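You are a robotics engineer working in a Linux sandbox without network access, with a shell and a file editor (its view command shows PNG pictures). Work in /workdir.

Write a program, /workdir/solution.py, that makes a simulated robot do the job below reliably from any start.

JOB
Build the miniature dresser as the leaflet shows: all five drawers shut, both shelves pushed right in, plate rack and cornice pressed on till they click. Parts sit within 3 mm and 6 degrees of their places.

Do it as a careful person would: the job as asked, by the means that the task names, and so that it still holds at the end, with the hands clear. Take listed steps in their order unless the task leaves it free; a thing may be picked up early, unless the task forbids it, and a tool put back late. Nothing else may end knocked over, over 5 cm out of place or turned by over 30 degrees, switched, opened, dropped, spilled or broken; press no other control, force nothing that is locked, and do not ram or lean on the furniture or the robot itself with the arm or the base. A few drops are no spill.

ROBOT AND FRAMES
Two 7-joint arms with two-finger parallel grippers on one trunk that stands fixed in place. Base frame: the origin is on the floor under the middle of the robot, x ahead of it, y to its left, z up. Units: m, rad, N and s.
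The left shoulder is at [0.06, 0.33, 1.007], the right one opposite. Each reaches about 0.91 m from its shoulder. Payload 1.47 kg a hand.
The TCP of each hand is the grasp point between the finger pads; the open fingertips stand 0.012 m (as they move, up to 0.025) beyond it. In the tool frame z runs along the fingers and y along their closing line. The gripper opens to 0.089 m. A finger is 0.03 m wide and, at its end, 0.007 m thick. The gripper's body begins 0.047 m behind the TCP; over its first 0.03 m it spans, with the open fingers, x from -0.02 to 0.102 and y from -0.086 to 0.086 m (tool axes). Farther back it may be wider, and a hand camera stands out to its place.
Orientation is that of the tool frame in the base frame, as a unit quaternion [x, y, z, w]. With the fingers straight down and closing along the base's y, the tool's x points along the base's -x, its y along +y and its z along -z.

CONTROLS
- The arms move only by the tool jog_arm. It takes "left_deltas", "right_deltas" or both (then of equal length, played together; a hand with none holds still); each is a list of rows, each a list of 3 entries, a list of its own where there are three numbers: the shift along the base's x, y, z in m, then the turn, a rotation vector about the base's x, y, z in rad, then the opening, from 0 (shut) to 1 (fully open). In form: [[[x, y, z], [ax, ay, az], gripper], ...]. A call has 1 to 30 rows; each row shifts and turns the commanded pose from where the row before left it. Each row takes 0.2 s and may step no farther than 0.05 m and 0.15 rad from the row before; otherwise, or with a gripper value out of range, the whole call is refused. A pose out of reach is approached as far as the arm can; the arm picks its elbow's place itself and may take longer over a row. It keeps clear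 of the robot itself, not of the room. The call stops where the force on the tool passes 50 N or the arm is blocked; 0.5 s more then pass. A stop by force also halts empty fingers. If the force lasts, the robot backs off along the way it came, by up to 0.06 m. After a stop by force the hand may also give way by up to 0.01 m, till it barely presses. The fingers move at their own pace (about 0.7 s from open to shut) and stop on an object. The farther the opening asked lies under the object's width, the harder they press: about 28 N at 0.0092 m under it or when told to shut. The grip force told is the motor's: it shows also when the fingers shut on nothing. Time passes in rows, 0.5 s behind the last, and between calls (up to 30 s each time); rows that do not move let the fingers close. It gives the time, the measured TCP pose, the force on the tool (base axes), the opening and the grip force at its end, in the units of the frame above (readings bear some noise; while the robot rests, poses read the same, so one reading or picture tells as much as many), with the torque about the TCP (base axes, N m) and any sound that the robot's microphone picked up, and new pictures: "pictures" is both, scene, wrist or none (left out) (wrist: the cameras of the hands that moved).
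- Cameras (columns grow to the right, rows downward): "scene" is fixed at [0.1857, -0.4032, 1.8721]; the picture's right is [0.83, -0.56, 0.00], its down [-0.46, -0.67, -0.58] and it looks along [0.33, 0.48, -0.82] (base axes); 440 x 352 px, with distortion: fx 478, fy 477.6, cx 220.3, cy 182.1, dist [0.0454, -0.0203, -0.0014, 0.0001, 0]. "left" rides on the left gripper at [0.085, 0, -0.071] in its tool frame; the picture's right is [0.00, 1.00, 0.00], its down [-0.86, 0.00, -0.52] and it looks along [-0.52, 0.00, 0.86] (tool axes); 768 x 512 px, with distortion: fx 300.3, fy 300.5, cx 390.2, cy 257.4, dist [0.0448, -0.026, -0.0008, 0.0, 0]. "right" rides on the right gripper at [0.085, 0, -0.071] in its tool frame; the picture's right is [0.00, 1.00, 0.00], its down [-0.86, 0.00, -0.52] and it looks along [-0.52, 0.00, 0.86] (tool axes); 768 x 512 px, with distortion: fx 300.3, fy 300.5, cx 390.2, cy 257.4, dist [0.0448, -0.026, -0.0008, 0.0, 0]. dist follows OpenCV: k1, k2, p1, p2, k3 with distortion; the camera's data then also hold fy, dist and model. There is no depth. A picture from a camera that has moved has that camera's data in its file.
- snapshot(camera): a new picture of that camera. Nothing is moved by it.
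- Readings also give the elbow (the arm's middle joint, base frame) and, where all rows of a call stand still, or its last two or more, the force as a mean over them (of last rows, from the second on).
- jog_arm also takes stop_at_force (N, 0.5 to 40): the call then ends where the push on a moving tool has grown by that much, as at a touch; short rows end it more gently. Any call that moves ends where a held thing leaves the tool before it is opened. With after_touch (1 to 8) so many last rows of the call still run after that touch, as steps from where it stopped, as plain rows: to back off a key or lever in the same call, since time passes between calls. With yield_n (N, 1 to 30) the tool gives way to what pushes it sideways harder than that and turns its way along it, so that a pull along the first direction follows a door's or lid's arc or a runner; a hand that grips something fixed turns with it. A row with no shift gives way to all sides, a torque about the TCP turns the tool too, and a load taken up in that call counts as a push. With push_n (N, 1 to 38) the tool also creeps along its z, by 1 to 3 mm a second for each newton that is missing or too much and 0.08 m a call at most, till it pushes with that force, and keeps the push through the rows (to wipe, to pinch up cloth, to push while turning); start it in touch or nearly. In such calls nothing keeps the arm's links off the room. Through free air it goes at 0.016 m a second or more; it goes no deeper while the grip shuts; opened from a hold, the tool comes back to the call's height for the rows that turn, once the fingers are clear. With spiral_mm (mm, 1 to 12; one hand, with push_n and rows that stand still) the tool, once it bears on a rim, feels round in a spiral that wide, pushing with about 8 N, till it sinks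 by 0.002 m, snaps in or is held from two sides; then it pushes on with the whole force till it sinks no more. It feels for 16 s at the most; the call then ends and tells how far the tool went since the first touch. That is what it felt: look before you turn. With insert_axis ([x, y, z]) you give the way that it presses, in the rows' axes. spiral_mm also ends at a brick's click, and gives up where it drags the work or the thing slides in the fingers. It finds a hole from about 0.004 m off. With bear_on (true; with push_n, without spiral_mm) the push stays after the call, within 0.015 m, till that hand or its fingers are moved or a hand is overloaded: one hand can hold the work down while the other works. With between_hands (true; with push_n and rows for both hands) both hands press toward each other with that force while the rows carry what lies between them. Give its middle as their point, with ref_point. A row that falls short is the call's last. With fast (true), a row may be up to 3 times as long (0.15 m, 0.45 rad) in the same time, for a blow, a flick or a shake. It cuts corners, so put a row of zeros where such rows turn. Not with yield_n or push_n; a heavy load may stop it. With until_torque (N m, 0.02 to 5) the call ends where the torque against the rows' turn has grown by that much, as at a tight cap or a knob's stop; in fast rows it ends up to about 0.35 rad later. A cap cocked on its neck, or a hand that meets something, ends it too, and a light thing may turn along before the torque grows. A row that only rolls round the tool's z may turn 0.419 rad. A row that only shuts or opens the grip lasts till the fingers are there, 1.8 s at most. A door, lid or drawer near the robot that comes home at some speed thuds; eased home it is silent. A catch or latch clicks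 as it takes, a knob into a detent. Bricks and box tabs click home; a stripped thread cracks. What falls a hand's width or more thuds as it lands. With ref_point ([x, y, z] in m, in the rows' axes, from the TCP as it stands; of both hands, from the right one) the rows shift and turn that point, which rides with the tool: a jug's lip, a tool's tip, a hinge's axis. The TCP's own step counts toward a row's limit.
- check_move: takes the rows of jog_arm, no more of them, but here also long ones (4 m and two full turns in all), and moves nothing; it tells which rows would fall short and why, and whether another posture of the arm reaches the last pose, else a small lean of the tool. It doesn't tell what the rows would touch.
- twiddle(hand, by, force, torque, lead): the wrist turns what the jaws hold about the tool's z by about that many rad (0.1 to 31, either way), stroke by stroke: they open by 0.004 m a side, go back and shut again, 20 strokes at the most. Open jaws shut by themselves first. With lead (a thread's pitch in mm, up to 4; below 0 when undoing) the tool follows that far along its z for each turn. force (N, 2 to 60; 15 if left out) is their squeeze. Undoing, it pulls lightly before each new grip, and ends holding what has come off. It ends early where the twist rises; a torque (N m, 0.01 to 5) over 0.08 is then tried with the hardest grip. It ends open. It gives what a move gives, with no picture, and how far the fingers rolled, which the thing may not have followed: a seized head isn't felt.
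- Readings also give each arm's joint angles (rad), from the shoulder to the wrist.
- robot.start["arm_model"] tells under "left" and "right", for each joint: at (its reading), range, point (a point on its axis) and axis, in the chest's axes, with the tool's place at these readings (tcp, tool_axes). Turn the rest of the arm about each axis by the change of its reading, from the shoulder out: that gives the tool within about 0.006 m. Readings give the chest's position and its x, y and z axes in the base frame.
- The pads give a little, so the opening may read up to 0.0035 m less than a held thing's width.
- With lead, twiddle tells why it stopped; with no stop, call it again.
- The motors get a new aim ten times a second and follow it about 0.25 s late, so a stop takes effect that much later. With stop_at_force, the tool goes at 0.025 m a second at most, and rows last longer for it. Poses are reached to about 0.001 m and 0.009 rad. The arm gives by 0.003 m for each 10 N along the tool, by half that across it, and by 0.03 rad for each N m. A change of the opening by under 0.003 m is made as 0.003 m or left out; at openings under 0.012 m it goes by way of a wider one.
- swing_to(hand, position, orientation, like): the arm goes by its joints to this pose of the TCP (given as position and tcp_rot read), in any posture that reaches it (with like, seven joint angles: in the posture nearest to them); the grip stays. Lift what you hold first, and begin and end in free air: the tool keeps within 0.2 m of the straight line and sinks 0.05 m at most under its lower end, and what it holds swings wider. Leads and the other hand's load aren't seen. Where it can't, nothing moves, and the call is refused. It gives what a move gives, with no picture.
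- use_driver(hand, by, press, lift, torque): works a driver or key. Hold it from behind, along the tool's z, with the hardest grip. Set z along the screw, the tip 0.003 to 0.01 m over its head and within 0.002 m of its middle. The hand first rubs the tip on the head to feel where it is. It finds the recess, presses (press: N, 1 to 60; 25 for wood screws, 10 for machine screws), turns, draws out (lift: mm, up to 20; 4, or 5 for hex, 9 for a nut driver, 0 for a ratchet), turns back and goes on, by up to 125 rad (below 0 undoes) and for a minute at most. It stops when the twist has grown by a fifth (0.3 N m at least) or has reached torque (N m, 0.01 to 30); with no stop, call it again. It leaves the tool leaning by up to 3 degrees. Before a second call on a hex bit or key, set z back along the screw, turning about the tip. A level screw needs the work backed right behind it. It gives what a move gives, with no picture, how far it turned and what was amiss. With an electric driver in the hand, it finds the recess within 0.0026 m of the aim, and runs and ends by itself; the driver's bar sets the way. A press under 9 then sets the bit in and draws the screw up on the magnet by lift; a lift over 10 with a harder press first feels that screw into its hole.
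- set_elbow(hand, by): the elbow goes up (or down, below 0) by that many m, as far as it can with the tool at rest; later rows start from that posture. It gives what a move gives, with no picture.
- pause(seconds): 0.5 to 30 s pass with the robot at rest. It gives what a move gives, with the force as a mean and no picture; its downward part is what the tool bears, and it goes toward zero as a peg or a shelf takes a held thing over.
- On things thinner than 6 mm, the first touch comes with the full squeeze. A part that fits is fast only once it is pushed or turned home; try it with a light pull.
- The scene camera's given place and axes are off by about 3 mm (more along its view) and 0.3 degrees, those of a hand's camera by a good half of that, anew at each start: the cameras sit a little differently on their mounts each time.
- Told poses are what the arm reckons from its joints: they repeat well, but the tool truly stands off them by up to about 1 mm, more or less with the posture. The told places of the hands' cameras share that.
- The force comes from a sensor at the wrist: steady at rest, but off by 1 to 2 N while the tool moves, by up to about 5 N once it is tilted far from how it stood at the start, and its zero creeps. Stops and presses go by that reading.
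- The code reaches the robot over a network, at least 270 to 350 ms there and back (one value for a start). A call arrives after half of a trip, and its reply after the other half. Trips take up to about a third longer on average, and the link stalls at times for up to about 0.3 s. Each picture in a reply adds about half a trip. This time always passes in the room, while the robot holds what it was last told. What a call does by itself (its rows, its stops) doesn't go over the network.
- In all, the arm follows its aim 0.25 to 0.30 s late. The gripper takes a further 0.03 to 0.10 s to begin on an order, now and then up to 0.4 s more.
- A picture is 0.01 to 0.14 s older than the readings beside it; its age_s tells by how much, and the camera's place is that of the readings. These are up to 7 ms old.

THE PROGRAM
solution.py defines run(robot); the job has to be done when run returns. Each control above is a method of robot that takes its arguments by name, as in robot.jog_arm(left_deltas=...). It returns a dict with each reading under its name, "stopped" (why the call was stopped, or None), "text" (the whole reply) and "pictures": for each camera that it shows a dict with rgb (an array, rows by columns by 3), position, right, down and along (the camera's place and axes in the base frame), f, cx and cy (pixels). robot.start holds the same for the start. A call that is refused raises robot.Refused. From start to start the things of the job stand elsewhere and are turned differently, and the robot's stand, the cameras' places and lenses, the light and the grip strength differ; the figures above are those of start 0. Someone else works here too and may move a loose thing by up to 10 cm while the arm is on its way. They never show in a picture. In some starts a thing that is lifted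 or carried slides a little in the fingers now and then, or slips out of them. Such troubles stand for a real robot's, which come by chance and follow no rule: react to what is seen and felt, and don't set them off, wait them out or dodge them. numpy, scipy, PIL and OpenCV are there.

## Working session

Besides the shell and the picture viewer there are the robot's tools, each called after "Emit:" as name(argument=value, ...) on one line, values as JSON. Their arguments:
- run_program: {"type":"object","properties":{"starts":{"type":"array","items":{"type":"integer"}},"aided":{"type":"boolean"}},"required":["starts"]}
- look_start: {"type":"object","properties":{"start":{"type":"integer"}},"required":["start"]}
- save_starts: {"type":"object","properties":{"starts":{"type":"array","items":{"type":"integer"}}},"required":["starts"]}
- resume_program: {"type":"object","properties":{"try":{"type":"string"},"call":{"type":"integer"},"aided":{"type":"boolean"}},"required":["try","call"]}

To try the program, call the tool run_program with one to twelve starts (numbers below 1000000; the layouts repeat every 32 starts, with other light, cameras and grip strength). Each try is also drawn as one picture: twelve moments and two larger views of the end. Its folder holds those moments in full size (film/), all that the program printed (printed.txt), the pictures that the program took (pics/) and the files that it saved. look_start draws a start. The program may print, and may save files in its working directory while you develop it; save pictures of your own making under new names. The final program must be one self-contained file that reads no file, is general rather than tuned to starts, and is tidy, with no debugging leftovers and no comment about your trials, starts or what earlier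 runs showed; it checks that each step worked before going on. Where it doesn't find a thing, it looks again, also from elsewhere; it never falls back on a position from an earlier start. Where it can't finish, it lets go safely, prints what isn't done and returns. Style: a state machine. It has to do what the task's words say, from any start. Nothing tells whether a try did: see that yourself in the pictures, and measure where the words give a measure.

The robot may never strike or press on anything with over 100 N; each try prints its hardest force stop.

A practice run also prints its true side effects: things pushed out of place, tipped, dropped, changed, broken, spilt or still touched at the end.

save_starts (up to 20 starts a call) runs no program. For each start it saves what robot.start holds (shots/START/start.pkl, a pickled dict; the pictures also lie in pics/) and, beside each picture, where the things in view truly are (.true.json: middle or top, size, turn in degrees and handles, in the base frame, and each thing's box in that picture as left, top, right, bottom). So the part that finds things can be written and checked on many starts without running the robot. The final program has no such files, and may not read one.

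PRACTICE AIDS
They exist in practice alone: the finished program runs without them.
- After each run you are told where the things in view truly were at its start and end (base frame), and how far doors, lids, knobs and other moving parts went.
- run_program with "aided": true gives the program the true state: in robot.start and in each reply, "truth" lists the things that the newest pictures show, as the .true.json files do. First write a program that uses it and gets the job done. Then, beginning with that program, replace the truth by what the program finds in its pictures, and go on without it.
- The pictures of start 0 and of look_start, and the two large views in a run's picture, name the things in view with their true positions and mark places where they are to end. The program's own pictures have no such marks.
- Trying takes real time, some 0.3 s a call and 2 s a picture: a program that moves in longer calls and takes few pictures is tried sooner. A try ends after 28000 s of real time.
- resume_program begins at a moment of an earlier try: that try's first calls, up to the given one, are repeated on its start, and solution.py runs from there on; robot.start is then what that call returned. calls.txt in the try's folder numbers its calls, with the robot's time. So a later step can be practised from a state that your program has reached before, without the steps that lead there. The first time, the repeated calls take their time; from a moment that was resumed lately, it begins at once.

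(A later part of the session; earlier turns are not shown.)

```bash
cd /workdir; cat dev/sub.py; cat dev/trace.py; cat dev/x_graze.py; cat src/45_hand.py; sed -n 1,199p src/48_parts.py
```

```text
def sub(f,a,b):
    f='/workdir/'+f; s=open(f).read(); assert s.count(a)==1,(f,s.count(a),a); open(f,'w').write(s.replace(a,b,1))
def cut(f,start,end,new):
    """replaces from the text start up to (not including) the text end; end None = to the end of the file"""
    f='/workdir/'+f; s=open(f).read(); assert s.count(start)==1,(f,s.count(start),start); i=s.index(start); j=len(s) if end is None else s.index(end,i+1)
    open(f,'w').write(s[:i]+new+s[j:])


import pickle,time,traceback,base64,os
np.set_printoptions(precision=2,suppress=True,linewidth=200)
_T0=time.process_time(); _N=[0]; _W=[None]; _log=open('log.txt','w')
def log(*a): print(*a,file=_log,flush=True)
def _p(T): return '(%.3f %.3f %.3f y%.0f t%.0f)'%(*T[:3,3],heading(T[:,0])/DEG,np.arccos(np.clip(T[2,2],-1,1))/DEG)
def _d(A,B): o=offset(A,B); return '[%.1f %.1f %.1f|%.1f %.1f %.1f]'%(*(o[:3]/MM),*(o[3:]/DEG))
def _wrap(cls,name,after=None,before=None):
    f=getattr(cls,name)
    def g(self,*a,**k):
        b=before(self,*a,**k) if before else None
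        r=f(self,*a,**k)
        if after: after(self,r,b,*a,**k)
        return r
    setattr(cls,name,g)
_calls=[0]
def _call(self,r,b,control,**k):
    _calls[0]+=1; t=self.reply['text']
    extra={x:v for x,v in self.reply.items() if 'sound' in x or 'hear' in x}
    snd=[l for l in t.split('\n') if any(w in l for w in('click','thud','sound','hear','crack'))]
    if r or snd or extra: log('    call',_calls[0],control,'STOP' if r else '',(r or '')[:0 if 'as much as was asked' in (r or '') else 200],snd,extra,[(h.force.round(1).tolist(),round(h.width/MM,1)) for h in self.hands])
_wrap(Rig,'call',_call)
_init=View.__init__
def _i(self,picture,*a,**k): _init(self,picture,*a,**k); self.picture=picture
View.__init__=_i
_last=[None]
def _flush():
    if _last[0]:
        n,v=_last[0]; w=_W[0]
        pic={k:x for k,x in v.picture.items() if k!='rgb'}; pic['jpg']=cv2.imencode('.png',np.asarray(v.picture['rgb']))[1]
        pickle.dump(dict(pic=pic,camera=v.camera,tools=v.tools,screens=v.screens.rows,table=v.table,state=_state(w),truth=v.truth),open(f'v{n:03d}.pkl','wb')); _last[0]=None
def _state(w): return dict(parts=[(p.plain.name,p.T,p.hand,p.pinched,p.facing,p.twin) for p in w.parts],fitted={SLOTS.index(s):o for s,o in w.fitted.items()},done=[SLOTS.index(s) for s in w.done],truth=w.rig.reply.get('truth'),bench=w.bench.T,leaflet=w.leaflet.T,
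    mounts=[h.mount for h in w.hands],tints=[h.tints for h in w.hands],asked=[h.asked for h in w.hands],q=[h.q for h in w.hands],T=[h.T for h in w.hands],width=[h.width for h in w.hands],
    parking=[w.parking[h] for h in w.hands],clicked=[SLOTS.index(s) for s in w.clicked],gone=w.gone,model=_W[1],calls=_calls[0])
def _snap(self,r,b,hand): _N[0]+=1; _last[0]=(_N[0],r); r.n=_N[0]; r.truth=self.rig.reply.get('truth')
_wrap(Observer,'snap',_snap,lambda s,h:_flush())
_KN={'dresser base':BASE,'wide dresser drawer':WIDE,'small dresser drawer':SMALL,'plate rack':RACK,'dresser shelf':SHELF,'dresser cornice':CORNICE}
def _tr(s,part):
    T=s.where(part); c=apply(T,part.plain.shape.centre); tt=[t for t in s.rig.reply.get('truth') or [] if _KN.get(t['name']) is part.plain]
    if not tt: return ''
    t=min(tt,key=lambda t:np.linalg.norm(c-t['centre'])); d=np.linalg.norm(c-t['centre'])/MM; a=wrap(heading(T[:,0])-t['yaw']*DEG)/DEG*(t['tilt']<30); b=np.arccos(np.clip(T[2,2],-1,1))/DEG-t['tilt']
    return ' TRUTH off %.0fmm yaw %.0f tilt %.0f'%(d,a,b) if d>4 or abs(a)>4 or abs(b)>4 else ''
_wrap(Observer,'track',lambda s,r,b,part,view,**k:log('    track v%d'%view.n,part.kind.name,part.hand or '','' if r else 'FAILED',_d(b,part.T),'r%.2f'%rating(part,[view],s.others(part))+_tr(s,part)),lambda s,part,*a,**k:part.T)
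_wrap(Observer,'tie',lambda s,r,b,view,part:log('    tie v%d'%view.n,part.kind.name,r,(view.camera-b)[:3,3]/MM),lambda s,view,part:view.camera)
_wrap(Observer,'weigh_facing',lambda s,r,b,part,views:(b[0]<3*DECIDED or b[0]!=part.facing) and log('    facing',part.kind.name,round(b[0]),'->',round(part.facing),'TURNED' if gap(b[1],part.T)[1]>1 else ''),lambda s,part,*a:(part.facing,part.T))
_wrap(Observer,'find',lambda s,r,b,*a:log('    found',[(p.kind.name,_p(p.T@pose(p.shape.centre)),round(p.facing)) for p in s.parts if p not in b]),lambda s,*a:list(s.parts))
_wrap(Mover,'lose',None,lambda s,p:log('    LOSE',p.kind.name,_p(s.where(p)),'v',_N[0]))
def _mis(s,part,slot): return _d(s.dresser.T@slot.seat,s.where(part))+' left %.1f aside %.1f ang %.1f'%tuple(np.array(s.misfit(part,slot))/(MM,MM,DEG))
_wrap(Handler,'measure',lambda s,r,b,part,w=None:log('    measure v%d'%_N[0],_mis(s,part,s.slot),'dresser',_d(b,s.dresser.T)),lambda s,*a:s.dresser and s.dresser.T)
_wrap(Handler,'gauge',lambda s,r,b,slot,view:log('    gauge v%d'%view.n,slot.name,r and round(r/MM,1)))
_wrap(Handler,'bear',lambda s,r,b,hand,f:_calls[0]>b[2] and log('    bear',round(f),hand.name,'calls',_calls[0]-b[2],'df',hand.force-b[1],'moved',(hand.T-b[0])[:3,3]/MM,'aim',(hand.aim-hand.T)[:3,3]/MM),lambda s,hand,f:(hand.T,hand.force,_calls[0]))
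_wrap(Handler,'relax',lambda s,r,b,hand:_calls[0]>b and log('    relax',hand.name,_calls[0]-b,hand.force),lambda s,hand:_calls[0])
_wrap(Handler,'lead_in',lambda s,r,b,*a:log('    lead_in',r,[h.force.round(1).tolist() for h in s.hands]))
_sw=Rig.swing
def _swing(self,hand,q,T=None):
    try: return _sw(self,hand,q,T)
    except Blocked:
        o=self.other(hand); line=np.linspace(hand.q,q,9); P=Planner(hand,o.blocks(),hand.width)
        log('    refused',hand.name,hand.q.round(2).tolist(),q.round(2).tolist(),o.q.round(2).tolist(),'armgap',P.arm_gap(line)*1000//1,'handgap',P.hand_gap(hand.arm.frames(line)[3],0.08)*1000//1); raise
Rig.swing=_swing
def _tell(m):
    if not m: return 'NONE'
    p,d=m.pick,m.drop; f=lambda s:'-' if s is None else ','.join('%g'%round(x,2) for x in s)
    s='%s c%.1f pick %s g%s o%.0f'%(p.hand.name[0],m.cost,f(p.slant),(p.grip.T[:3,3]*1000).round(),p.opening*1000)
    if m.meeting: s+=' -> %s %s g%s at %s'%(d.hand.name[0],f(d.grip.slant),(d.grip.T[:3,3]*1000).round(),m.meeting.giving.tools[0][:3,3])
    return s+(' slot left %.0f'%(d.aim.left*1000) if d.aim.slot else ' table '+_p(d.aim.poses[-1]))+' o%.0f'%(d.opening*1000)
_wrap(Builder,'move_for',lambda s,r,b,part,site:log('    move',part.kind.name,_tell(r)))
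_wrap(Chooser,'best_touch',lambda s,r,b,*a:log('    tips',r and (r.hand.name,round(float(r.cost),1),(inv(s.dresser.T)@r.tools[-1])[:3,2:].T*[[1],[1000]]) and '%s c%.1f %s %s'%(r.hand.name,r.cost,(inv(s.dresser.T)@r.tools[-1])[:3,2],(inv(s.dresser.T)@r.tools[-1])[:3,3]/MM)))
_wrap(Handler,'close',lambda s,r,b,hand,lo,hi,name:log('    closed %.1f (%.1f..%.1f)'%(hand.width/MM,lo/MM,hi/MM),hand.force))
_wrap(Mover,'touch',lambda s,r,b,hand,T,force,*a:log('    touch',force,r,'moved %.1f short %.1f'%(gap(b,hand.T)[0]/MM,gap(T,hand.T)[0]/MM),hand.force),lambda s,hand,*a:hand.T)
_count=collections.Counter()
for _s in State:
    def _b(s,name=_s.name):
        _count[name]+=1
        log('%s %s call %d t=%s cpu %.0f'%(name,s.slot and s.slot.name,_calls[0],s.rig.reply.get('time'),time.process_time()-_T0))
        if s.bench and name in('PLAN','DELIVER','SEAT','CHECK'): pickle.dump(_state(s),open('s%04d.pkl'%_calls[0],'wb'))
        if len(s.done)>=STOP_AT or sum(_count.values())>MAX_STEPS: raise SystemExit
    if _s is not State.DONE: _wrap(Builder,'on_'+_s.name.lower(),None,_b)
_tinit=Trouble.__init__
def _ti(self,m): _tinit(self,m); log('  TROUBLE',m,'call',_calls[0],'v',_N[0])
Trouble.__init__=_ti
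KINDS={k.name:k for k in KIT}
def restore(w,d):
    w.parking=dict(zip(w.hands,d['parking'])); w.furnish(d['bench'],d['leaflet'])
    for h,m,t,a in zip(w.hands,d['mounts'],d['tints'],d['asked']): h.mount,h.tints,h.asked=m,t,a
    for n,T,hand,pi,fa,tw in d['parts']:
        p=Part(KINDS[n],T); p.hand,p.pinched,p.facing,p.twin=hand,pi,fa,tw; w.parts.append(p)
    w.done={SLOTS[i] for i in d['done']}; w.clicked={SLOTS[i] for i in d['clicked']}; w.gone=d['gone']; _calls[0]=d['calls']
    for i,o in d['fitted'].items(): w.fit(SLOTS[i],o)
STOP_AT,MAX_STEPS,RESUME,SKIP=99,250,None,0
def run(robot):
    d=RESUME and min((pickle.loads(base64.b64decode(x)) for x in RESUME.split()),key=lambda d:sum(np.abs(q-robot.start.get(n+'_joint angles',q)).sum() for n,q in zip(('left','right'),d['q'])))
    if d:
        st=dict(robot.start); st.update(d['model'])
        for n,T,q,wd in zip(('left','right'),d['T'],d['q'],d['width']):
            for k,v in (('position',T[:3,3]),('tcp_rot',Rotation.from_matrix(T[:3,:3]).as_quat()),('joint angles',q),('gripper_width',wd),('ft_force',np.zeros(3))): st.setdefault(n+'_'+k,v)
        robot.start.update(st)
    w=Builder(robot); _W[:]=[w,{k:robot.start[k] for k in('arm_model','chest position')}]
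    if d:
        restore(w,d); w.on_orient=lambda:State.PLAN
    try: w.run()
    except SystemExit: pass
    except Exception: traceback.print_exc(file=_log); print(traceback.format_exc()[-700:])
    _flush(); print('done',len(w.done),'cpu %.0f'%(time.process_time()-_T0),'calls',_calls[0],'views',_N[0])
def _xrun(w):
    part=[p for p in w.parts if p.kind is SHELF][0]; hand=w.hands[0]; out=[]
    for tilt,sink in [(t,s) for t in (0,5,10,15) for s in (1.5,4,7)]*2:
        try:
            for _ in range(2):
                g=[p for p in grazes(part,w.bench.T[2,3],(tilt,),sink) if p.cost==0]
                ways=[(w.planner(hand,skip=[part]).best(p.tools),p) for p in g]; way,p=min((x for x in ways if x[0]),key=lambda x:x[0].cost)
                if _==0:
                    w.begin(hand,way,p.width+0.01); w.track(part,w.snap(hand)); w.settle(part)
            w.rig.jog(hand,[p.tools[0],blend(p.tools[0],p.tool,0.7)],0.01)
            w.rig.jog(hand,[moved(p.tool,-EZ*p.sink)],0.005,stop_at_force=20); f0=hand.force[2]
            w.rig.grip(hand,0); wd,f1=hand.width,hand.force[2]; w2=0
            if wd>0.02:
                w.rig.jog(hand,[moved(p.tool,EZ*0.004)],0.005); w.rig.grip(hand,0); w2=hand.width
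                w.rig.jog(hand,[moved(p.tool,-EZ*0.003)],0.005)
                w.rig.grip(hand,p.width+0.01)
            else: w.rig.jog(hand,[moved(p.tool,EZ*0.02)],0.005)
            w.rig.jog(hand,[p.tools[0]],0.01)
            print('tilt %d sink %.1f: f %.1f %.1f w %.1f %.1f of %.1f  up %.2f'%(tilt,sink,f0,f1,wd/MM,w2/MM,p.width/MM,part.T[2,2]))
        except Exception as e: print(tilt,sink,'failed',repr(e)[:80]); break
Builder.run=_xrun


# ---------------------------------------------------------------- the hand

OPEN = 0.0888
MOUNT = pose((0.085, 0, -0.071), axes((-0.517, 0, 0.856), (-0.856, 0, -0.517)))


def tip(width):
    """How far the fingertips stand beyond the TCP at this opening."""
    return np.sqrt(0.055 ** 2 - (width / 2 - 0.009) ** 2) - 0.0307


@functools.lru_cache(None)
def hand_blocks(width_mm):
    """The finger blades, and the rest of the hand, in the tool's frame."""
    y, z = width_mm / 2, tip(width_mm * MM) / MM
    blade = Blocks.of((-16, 16, y, y + 7, z - 39, z), (-10, 10, y + 5, y + 14, z - 39, z - 9))
    links = Blocks.of((-18, 18, y, y + 22, z - 56, z - 37), (-16, 16, y + 5, y + 33, z - 72, z - 54),
                      (-13, 13, 30, 52 + 0.78 * y, -88, z - 68))
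    body = Blocks.of((-28, 28, -48, 48, -85, -49), (-38, 38, -50, 50, -155, -80), (-57, -33, -17, 17, -120, -85),
                     (70, 110, -22, 22, -102, -64), (35, 80, -15, 15, -135, -95))
    other = turn(EZ * np.pi)
    wrist = Blocks.rod(-0.17 * EZ, -0.26 * EZ, 0.042)
    return blade + blade.at(other), links + links.at(other) + body + wrist


def hand_shape(width):
    return sum(hand_blocks(round(width / MM)), Blocks())


@functools.lru_cache(None)
def hand_balls(width_mm):
    blades, rest = hand_blocks(width_mm)
    bulk = Blocks(rest.rows[:-1]).at(np.eye(4), 3 * MM)
    wrist = np.outer(np.linspace(-0.17, -0.27, 4), EZ), np.full(4, 0.05)
    return tuple(np.concatenate(part) for part in zip(blades.balls(), bulk.balls(), wrist))


def finger_outline(width):
    """The edges of both fingers that stand out in the hand's own camera."""
    y = width / MM / 2
    ends = np.array([((-14.3, y, 6), (-14.3, y, -23)), ((-12, y, 10.25), (11, y, 10.25)),
                     ((14.5, y + 3.2, 11), (14.5, y + 6, 11)), ((16, y + 7.1, 7), (16, y + 7.1, -1))]) * MM
    lines = list(zip([*ends, *ends * (1, -1, 1)], (20, 16, 6, 10) * 2))
    return SimpleNamespace(points=np.vstack([np.linspace(a, b, n) for (a, b), n in lines]),
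                           dirs=np.vstack([[unit(b - a)] * n for (a, b), n in lines]),
                           hides=lambda eye, points: np.zeros(len(points), bool))


# ---------------------------------------------------------------- the parts (mm; x across, front toward -y, z up)

class Kind:
    """A kind of part: its looks, its bulk, the ways in which it can lie and where it can be pinched.

    A pinch is the axis along which the fingers close, the box (mm) that they close on, a cost, and perhaps an angle by which
    axis and box are skewed about the part's upright, for a grip from corner to corner.
    Turned end for end about its middle (mm), a part looks nearly the same.
    """

    def __init__(self, name, solids, blocks, pinches=(), middle=(0, 0, 0), spacing=2.0):
        self.name, self.shape, self.blocks, self.pinches = name, Shape(solids, spacing), blocks, list(pinches)
        self.middle, self.bulk = np.array(middle) * MM, Blocks([(pose(self.shape.centre), self.shape.half, 0.0)])
        volumes = [ConvexHull(solid).volume for solid in self.shape.solids]
        self.weight_point = np.average([solid.min(0) + solid.max(0) for solid in self.shape.solids], 0, volumes) / 2

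    def joined(self, other, seat):
        """This kind with a part of another kind fixed to it."""
        both = copy.copy(self)
        both.shape, both.blocks = self.shape.joined(other.shape, seat[:3, 3]), self.blocks + other.blocks.at(seat)
        both.bulk = self.bulk + other.bulk.at(seat)
        if other is RACK:
            both.pinches = self.pinches + [(axis, limits + np.repeat(seat[:3, 3], 2) / MM, cost) for axis, limits, cost in other.pinches]
        for cached in ("corners", "balls", "grips", "rests"):
            vars(both).pop(cached, None)
        return both

    def corners(self):
        points = np.vstack(self.shape.solids)
        return points[ConvexHull(points).vertices]

    def balls(self):
        return self.blocks.balls(4 * MM, 12 * MM)

    def grips(self):
        return [grip for axis, limits, *rest in self.pinches for grip in grips_on(self, axis, np.reshape(limits, (3, 2)) * MM, *rest)]

    def laid(self, down):
        """Its pose on the plane z = 0 with this side down and its middle over the origin."""
        T = pose(R=axes(-np.asarray(down, float), EY if abs(down[1]) < 0.7 else EZ).T)
        middle = apply(T, self.shape.centre)
        return moved(T, (-middle[0], -middle[1], -apply(T, self.corners)[:, 2].min()))

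    def rests(self):
        """The poses in which it stays lying, the upright one first."""
        found = [self.laid(-EZ)]
        for plane in facets(self.corners)[0]:
            T = self.laid(plane[:3])
            points, weight = apply(T, self.corners), apply(T, self.weight_point)
            foot = ConvexHull(points[points[:, 2] < 0.3 * MM, :2]).equations
            steady = -(foot[:, :2] @ weight[:2] + foot[:, 2]).max() > 0.14 * weight[2]
            if steady and all(plane[:3] @ other[2, :3] > -0.99 for other in found):
                found.append(T)
        return found


def grips_on(kind, axis, limits, cost, skew=0.0):
    """The tool poses, in a part's frame, in which the pads get enough of a pinch and the hand clears the part.

    Grips with the same slant differ only in where they take hold.
    """
    closing, (u, v) = np.eye(3)[axis], [i for i in range(3) if i != axis]
    sizes, middle = np.ptp(limits, axis=1), limits.mean(1)
    width, most = sizes[axis], min(sizes[u], 0.028) * min(sizes[v], 0.028)
    spots = np.tile(middle, (24 * 24, 1))
    spots[:, [u, v]] += (np.array(list(itertools.product(np.arange(24), repeat=2))) - 11.5) / 24 * sizes[[u, v]]
    grips, frame = [], turned_about(np.eye(4), middle, EZ * skew)
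    for angle in np.arange(24) * 15 * DEG:
        R = axes(np.cos(angle) * np.eye(3)[u] + np.sin(angle) * np.eye(3)[v], closing)
        local = (spots - middle) @ R
        span = np.abs(local[:, 0]).max() + 8 * MM
        for side in np.linspace(-span, span, 2 * int(np.ceil(span / min(0.012, span / 5))) + 1):
            under = np.abs(local[:, 0] - side) < 0.014
            for depth in local[under, 2].min() + np.array([5.3, 9, 12, 16, 21, 27]) * MM if under.any() else ():
                held = under & (local[:, 2] < depth - 1 * MM) & (local[:, 2] > depth - 0.037)
                share = min(1, held.mean() * sizes[u] * sizes[v] / most)
                if share > 0.18 and (R[2, 2] < -0.3 or not skew):
                    lever = np.linalg.norm((spots[held].mean(0) - kind.weight_point)[[u, v]])
                    for flip in (0, np.pi):
                        T = frame @ pose(middle + R @ (side, 0, depth - tip(width)), R) @ turn(EZ * flip)
                        grips.append(SimpleNamespace(T=T, width=width, slant=(axis + skew, round(width / MM), angle, flip),
                                                     cost=cost + 2.5 * (1 - share) ** 2 + 20 * lever))
    poses = np.array([grip.T for grip in grips])
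    centres, radii = (np.concatenate(pair) for pair in zip(*(hand_balls(round(width / MM + more)) for more in (4, 10))))
    free = np.min([kind.blocks.clearance(placed(poses @ shift(z=-back), centres), radii, 0.004) for back in (0, 0.02)], 0)
    return [grip for grip, room in zip(grips, free) if room > 1.2 * MM]


def both_sides(*solids):
    return [*solids, *((mirrored(points), colour) for points, colour in solids)]


def make_base():
    green, top = "green", "yellow"
    solids = [(box(-58.8, 58.8, -25.5, 25.5, 64.2, 70), top), (box(-60.1, 60.1, -22.5, 20.5, 11, 14), green),
              (box(-60.1, 60.1, -22.5, 20.5, 41, 44), green), (box(-60.1, 60.1, -22.5, 20.5, 61, 64.2), green),
              (box(-1.5, 1.5, -22.5, 20.5, 14, 41), green), (box(-60.1, 60.1, 20.5, 23.5, 11, 64.2), green),
              (box(-60.1, 60.1, -20.7, -17.7, 4, 11), green)]
    solids += both_sides((box(58.8, 63.3, -25.5, 0.2, 64.2, 70), top), (box(58.8, 63.3, 18.7, 25.5, 64.2, 70), top),
                         (box(63.3, 68.1, -25.5, 25.5, 64.2, 70), top), (box(60.1, 64, -22.5, 23.5, 0, 64.2), green),
                         (box(19, 22, -22.5, 20.5, 44, 61), green))
    return Kind("base", solids, Blocks.of((-64, 64, -22.5, 23.5, 0, 64), (-68, 68, -25.5, 25.5, 64, 70)),
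                [(1, (-35, 35, -25.5, 25.5, 64, 70), 0), (1, (-35, 35, -22.5, 23.5, 11, 14), 3),
                 (2, (-64, -60, -22, 23, 0, 70), 3), (2, (60, 64, -22, 23, 0, 70), 3)], (0, 0, 35))


def make_drawer(name, w, h):
    def ring(radius, y):
        return [(radius * np.cos(a), y, h / 2 + radius * np.sin(a)) for a in np.arange(4) * np.pi / 2 + np.pi / 4]
    solids = [(box(-w, w, 0, 3.2, 0, h), "beige"), (box(3.1 - w, w - 3.1, 3.2, 39.3, 0, 2.5), "beige"),
              (hull(box(-w, w, 39.3, 39.3, 0, h), box(1.3 - w, w - 1.3, 42.4, 42.4, 1.2, h - 1.3)), "beige"),
              *both_sides((box(w - 3.1, w, 3.2, 39.3, 0, h), "beige")), (hull(ring(2.9, -2.8), ring(2.9, -6.2)), "brown")]
    blocks = Blocks.of((-w, w, 0, 3.2, 0, h), (-w, w, 39.3, 42.4, 0, h), (-w, 3.1 - w, 0, 42.4, 0, h),
                       (w - 3.1, w, 0, 42.4, 0, h), (-w, w, 0, 42.4, 0, 2.5), (-2.5, 2.5, -6.3, 0, h / 2 - 2.5, h / 2 + 2.5))
    pinches = [(0, (-w, w, 0, 39, 0, h), 0), (1, (-w, w, 0, 42.4, 1, h - 1), 0.5), (2, (-w, w, 0, 39, 0, h), 1)]
    corner = np.hypot(w, 21.2)
    pinches += [(0, (-corner, corner, 20.7, 21.7, 0, h), 5, side * np.arctan2(21.2, w)) for side in (1, -1)]
    return Kind(name, solids, blocks, pinches, (0, 21.2, h / 2), 1.5)


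def make_rack():
    def runner(z0, z1, flare0, flare1):
        return hull(box(58, 61, -14, -14, z0 + flare0, z1 - flare1), box(58, 61, -11.6, 11, z0, z1)), "green"
    solids = [(box(-61, 61, 11, 14, 0, 96), "white"), (box(-58, 58, -14, -11, 87, 96), "green")]
    solids += both_sides((box(61, 64, -14, 14, 0, 96), "green"), runner(0, 30.1, 0, 1.1), runner(33.8, 58.1, 1.1, 1.1),
                         runner(61.8, 96, 1.1, 0), (hull(box(59, 63, -9, 9, -4, 0), box(60.2, 61.8, -7.8, 7.8, -6, -6)), "green"))
    blocks = Blocks.of((-64, -58, -14, 14, 0, 96), (58, 64, -14, 14, 0, 96), (-61, 61, 11, 14, 0, 96),
                       (-58, 58, -14, -11, 87, 96), (-63, -59, -9, 9, -6, 0), (59, 63, -9, 9, -6, 0))
    pinches = [(1, (-50, 50, -14, 14, 87, 96), 0), (1, (-50, 50, 11, 14, 0, 96), 0.5),
               (1, (-64, -58, -14, 14, 10, 96), 1), (1, (58, 64, -14, 14, 10, 96), 1),
               (0, (-64, -58, -14, 11, 10, 80), 1), (0, (58, 64, -14, 11, 10, 80), 1)]
    return Kind("plate rack", solids, blocks, pinches, (0, 0, 48))


def make_shelf():
    solids = [(hull(box(-60.6, 60.6, 0, 22, 0, 3.1), box(-59.6, 59.6, 24.3, 24.3, 0, 3.1)), "yellow"),
              (box(-57, 57, 0, 3, 3.1, 11), "green")]
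    return Kind("shelf", solids, Blocks.of((-60.6, 60.6, 0, 24.3, 0, 3.1), (-57, 57, 0, 3, 0, 11)),
                [(1, (-59, 59, 0, 24.3, 0, 3.1), 0), (2, (-57, 57, 0, 3, 0, 11), 0), (1, (-57, 57, 0, 3, 3.1, 11), 0.5),
                 (2, (-59, 59, 12, 24.3, 0, 3.1), 0.5)],
                (0, 12.15, 1.5), 1.5)


def make_cornice():
    solids = [(hull(box(-65, 65, -15, 14, 0, 0), box(-70, 70, -20, 14, 5, 13)), "green"),
              (hull(box(-57.7, 57.7, -10.7, 10.7, -4, 0), box(-56.5, 56.5, -9.5, 9.5, -6, -6)), "tan")]
    return Kind("cornice", solids, Blocks.of((-70, 70, -20, 14, 0, 13), (-57.7, 57.7, -10.7, 10.7, -6, 0)),
                [(1, (-60, 60, -20, 14, 5, 13), 0), (2, (-56, 56, -9.5, 9.5, -6, 13), 0.5)], (0, -3, 9))


BASE, RACK, SHELF, CORNICE = make_base(), make_rack(), make_shelf(), make_cornice()
WIDE, SMALL = make_drawer("wide drawer", 28.85, 26.1), make_drawer("small drawer", 18.6, 16.15)
DRAWERS = (WIDE, SMALL)
KIT = {BASE: 1, RACK: 1, CORNICE: 1, SHELF: 2, WIDE: 2, SMALL: 3}


class Slot:
    """A part's place on the base, and the way along which it goes there; further out than free (mm) it is loose."""

    def __init__(self, name, kind, place, way, free):
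        self.name, self.kind, self.seat, self.way, self.free = name, kind, pose(np.array(place) * MM), way, free * MM
        self.pressed = way[2] < 0
        self.nose = kind.corners[kind.corners @ way > (kind.corners @ way).max() - 1 * MM]

    def out(self, distance):
        return moved(self.seat, -distance * self.way)


# In the order of the leaflet.
SLOTS = [Slot("left wide drawer", WIDE, (-30.75, -22.3, 14.4), EY, 42.4), Slot("right wide drawer", WIDE, (30.75, -22.3, 14.4), EY, 42.4),
         Slot("left small drawer", SMALL, (-41, -22.3, 44.4), EY, 42.4), Slot("middle small drawer", SMALL, (0, -22.3, 44.4), EY, 42.4),
         Slot("right small drawer", SMALL, (41, -22.3, 44.4), EY, 42.4), Slot("plate rack", RACK, (0, 9.5, 70), -EZ, 6),
         Slot("lower shelf", SHELF, (0, -3.8, 100.4), EY, 25), Slot("upper shelf", SHELF, (0, -3.8, 128.4), EY, 25),
         Slot("cornice", CORNICE, (0, 9.5, 166), -EZ, 6)]

# The table with the holders that are screwed to it, from the front left corner of its top.
BENCH = Kind("table", [(box(0, 520, -1320, 0, -28, 0), "blue"), (box(96, 201, -688, -564, 0, 4.5), "tan"),
                       (box(236, 284, -705.5, -545.5, 0, 4.5), "tan"), (box(91, 316, -874.5, -758, 0, 4.5), "tan"),
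                       (box(131, 268, -1091, -914, 0, 4.5), "tan")], Blocks.of((0, 520, -1320, 0, -100, 0)), spacing=8.0)
HOLDERS = Blocks.of((96, 201, -688, -564, 0, 4.5), (102, 194, -668, -660, 0, 13), (102, 194, -592, -584, 0, 13),
                    (236, 284, -705.5, -545.5, 0, 4.5), (246, 274, -692.5, -680.5, 0, 12), (246, 274, -570.5, -558.5, 0, 12),
                    (91, 316, -874.5, -758, 0, 4.5))
# The other kit, the walls, the window sill and the door's lever.
SURROUNDINGS = Blocks.of((102, 305, -860, -772, 0, 26), (131, 268, -1091, -914, 0, 30), (315, 470, -1095, -900, 0, 150),
                         (60, 330, -1320, -1110, 0, 130), (-1000, 600, 22, 200, -730, 1500), (535, 700, -1500, 100, -730, 1500),
                         (490, 600, -1500, -100, 110, 200), (-190, -70, -30, 50, 255, 325))
LEAFLET = Kind("leaflet", [(apply(turn(-30 * DEG * EX), box(-210, 210, 0, 1, 3, 300)), "white")],
               Blocks.of((-211, 211, -1, 12, 0, 302)).at(turn(-30 * DEG * EX)) + Blocks.of((-211, 211, 10, 170, 0, 6)), spacing=6.0)
LEAFLET_NEAR = [upright(0.3, y, 0, -90 * DEG) for y in (-0.38, -0.34, -0.42, -0.3, -0.46)]
# The robot's stand, its mast and its head, and a ceiling that keeps the arms off the scene camera.
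STAND = Blocks.of((-200, 170, -470, 470, 600, 745), (-145, -55, -45, 45, 745, 1500), (-170, 30, -90, 90, 1450, 1700),
                  (-1000, 1000, -1500, 1500, 1700, 1800))
TABLE_TOP = 0.73
```

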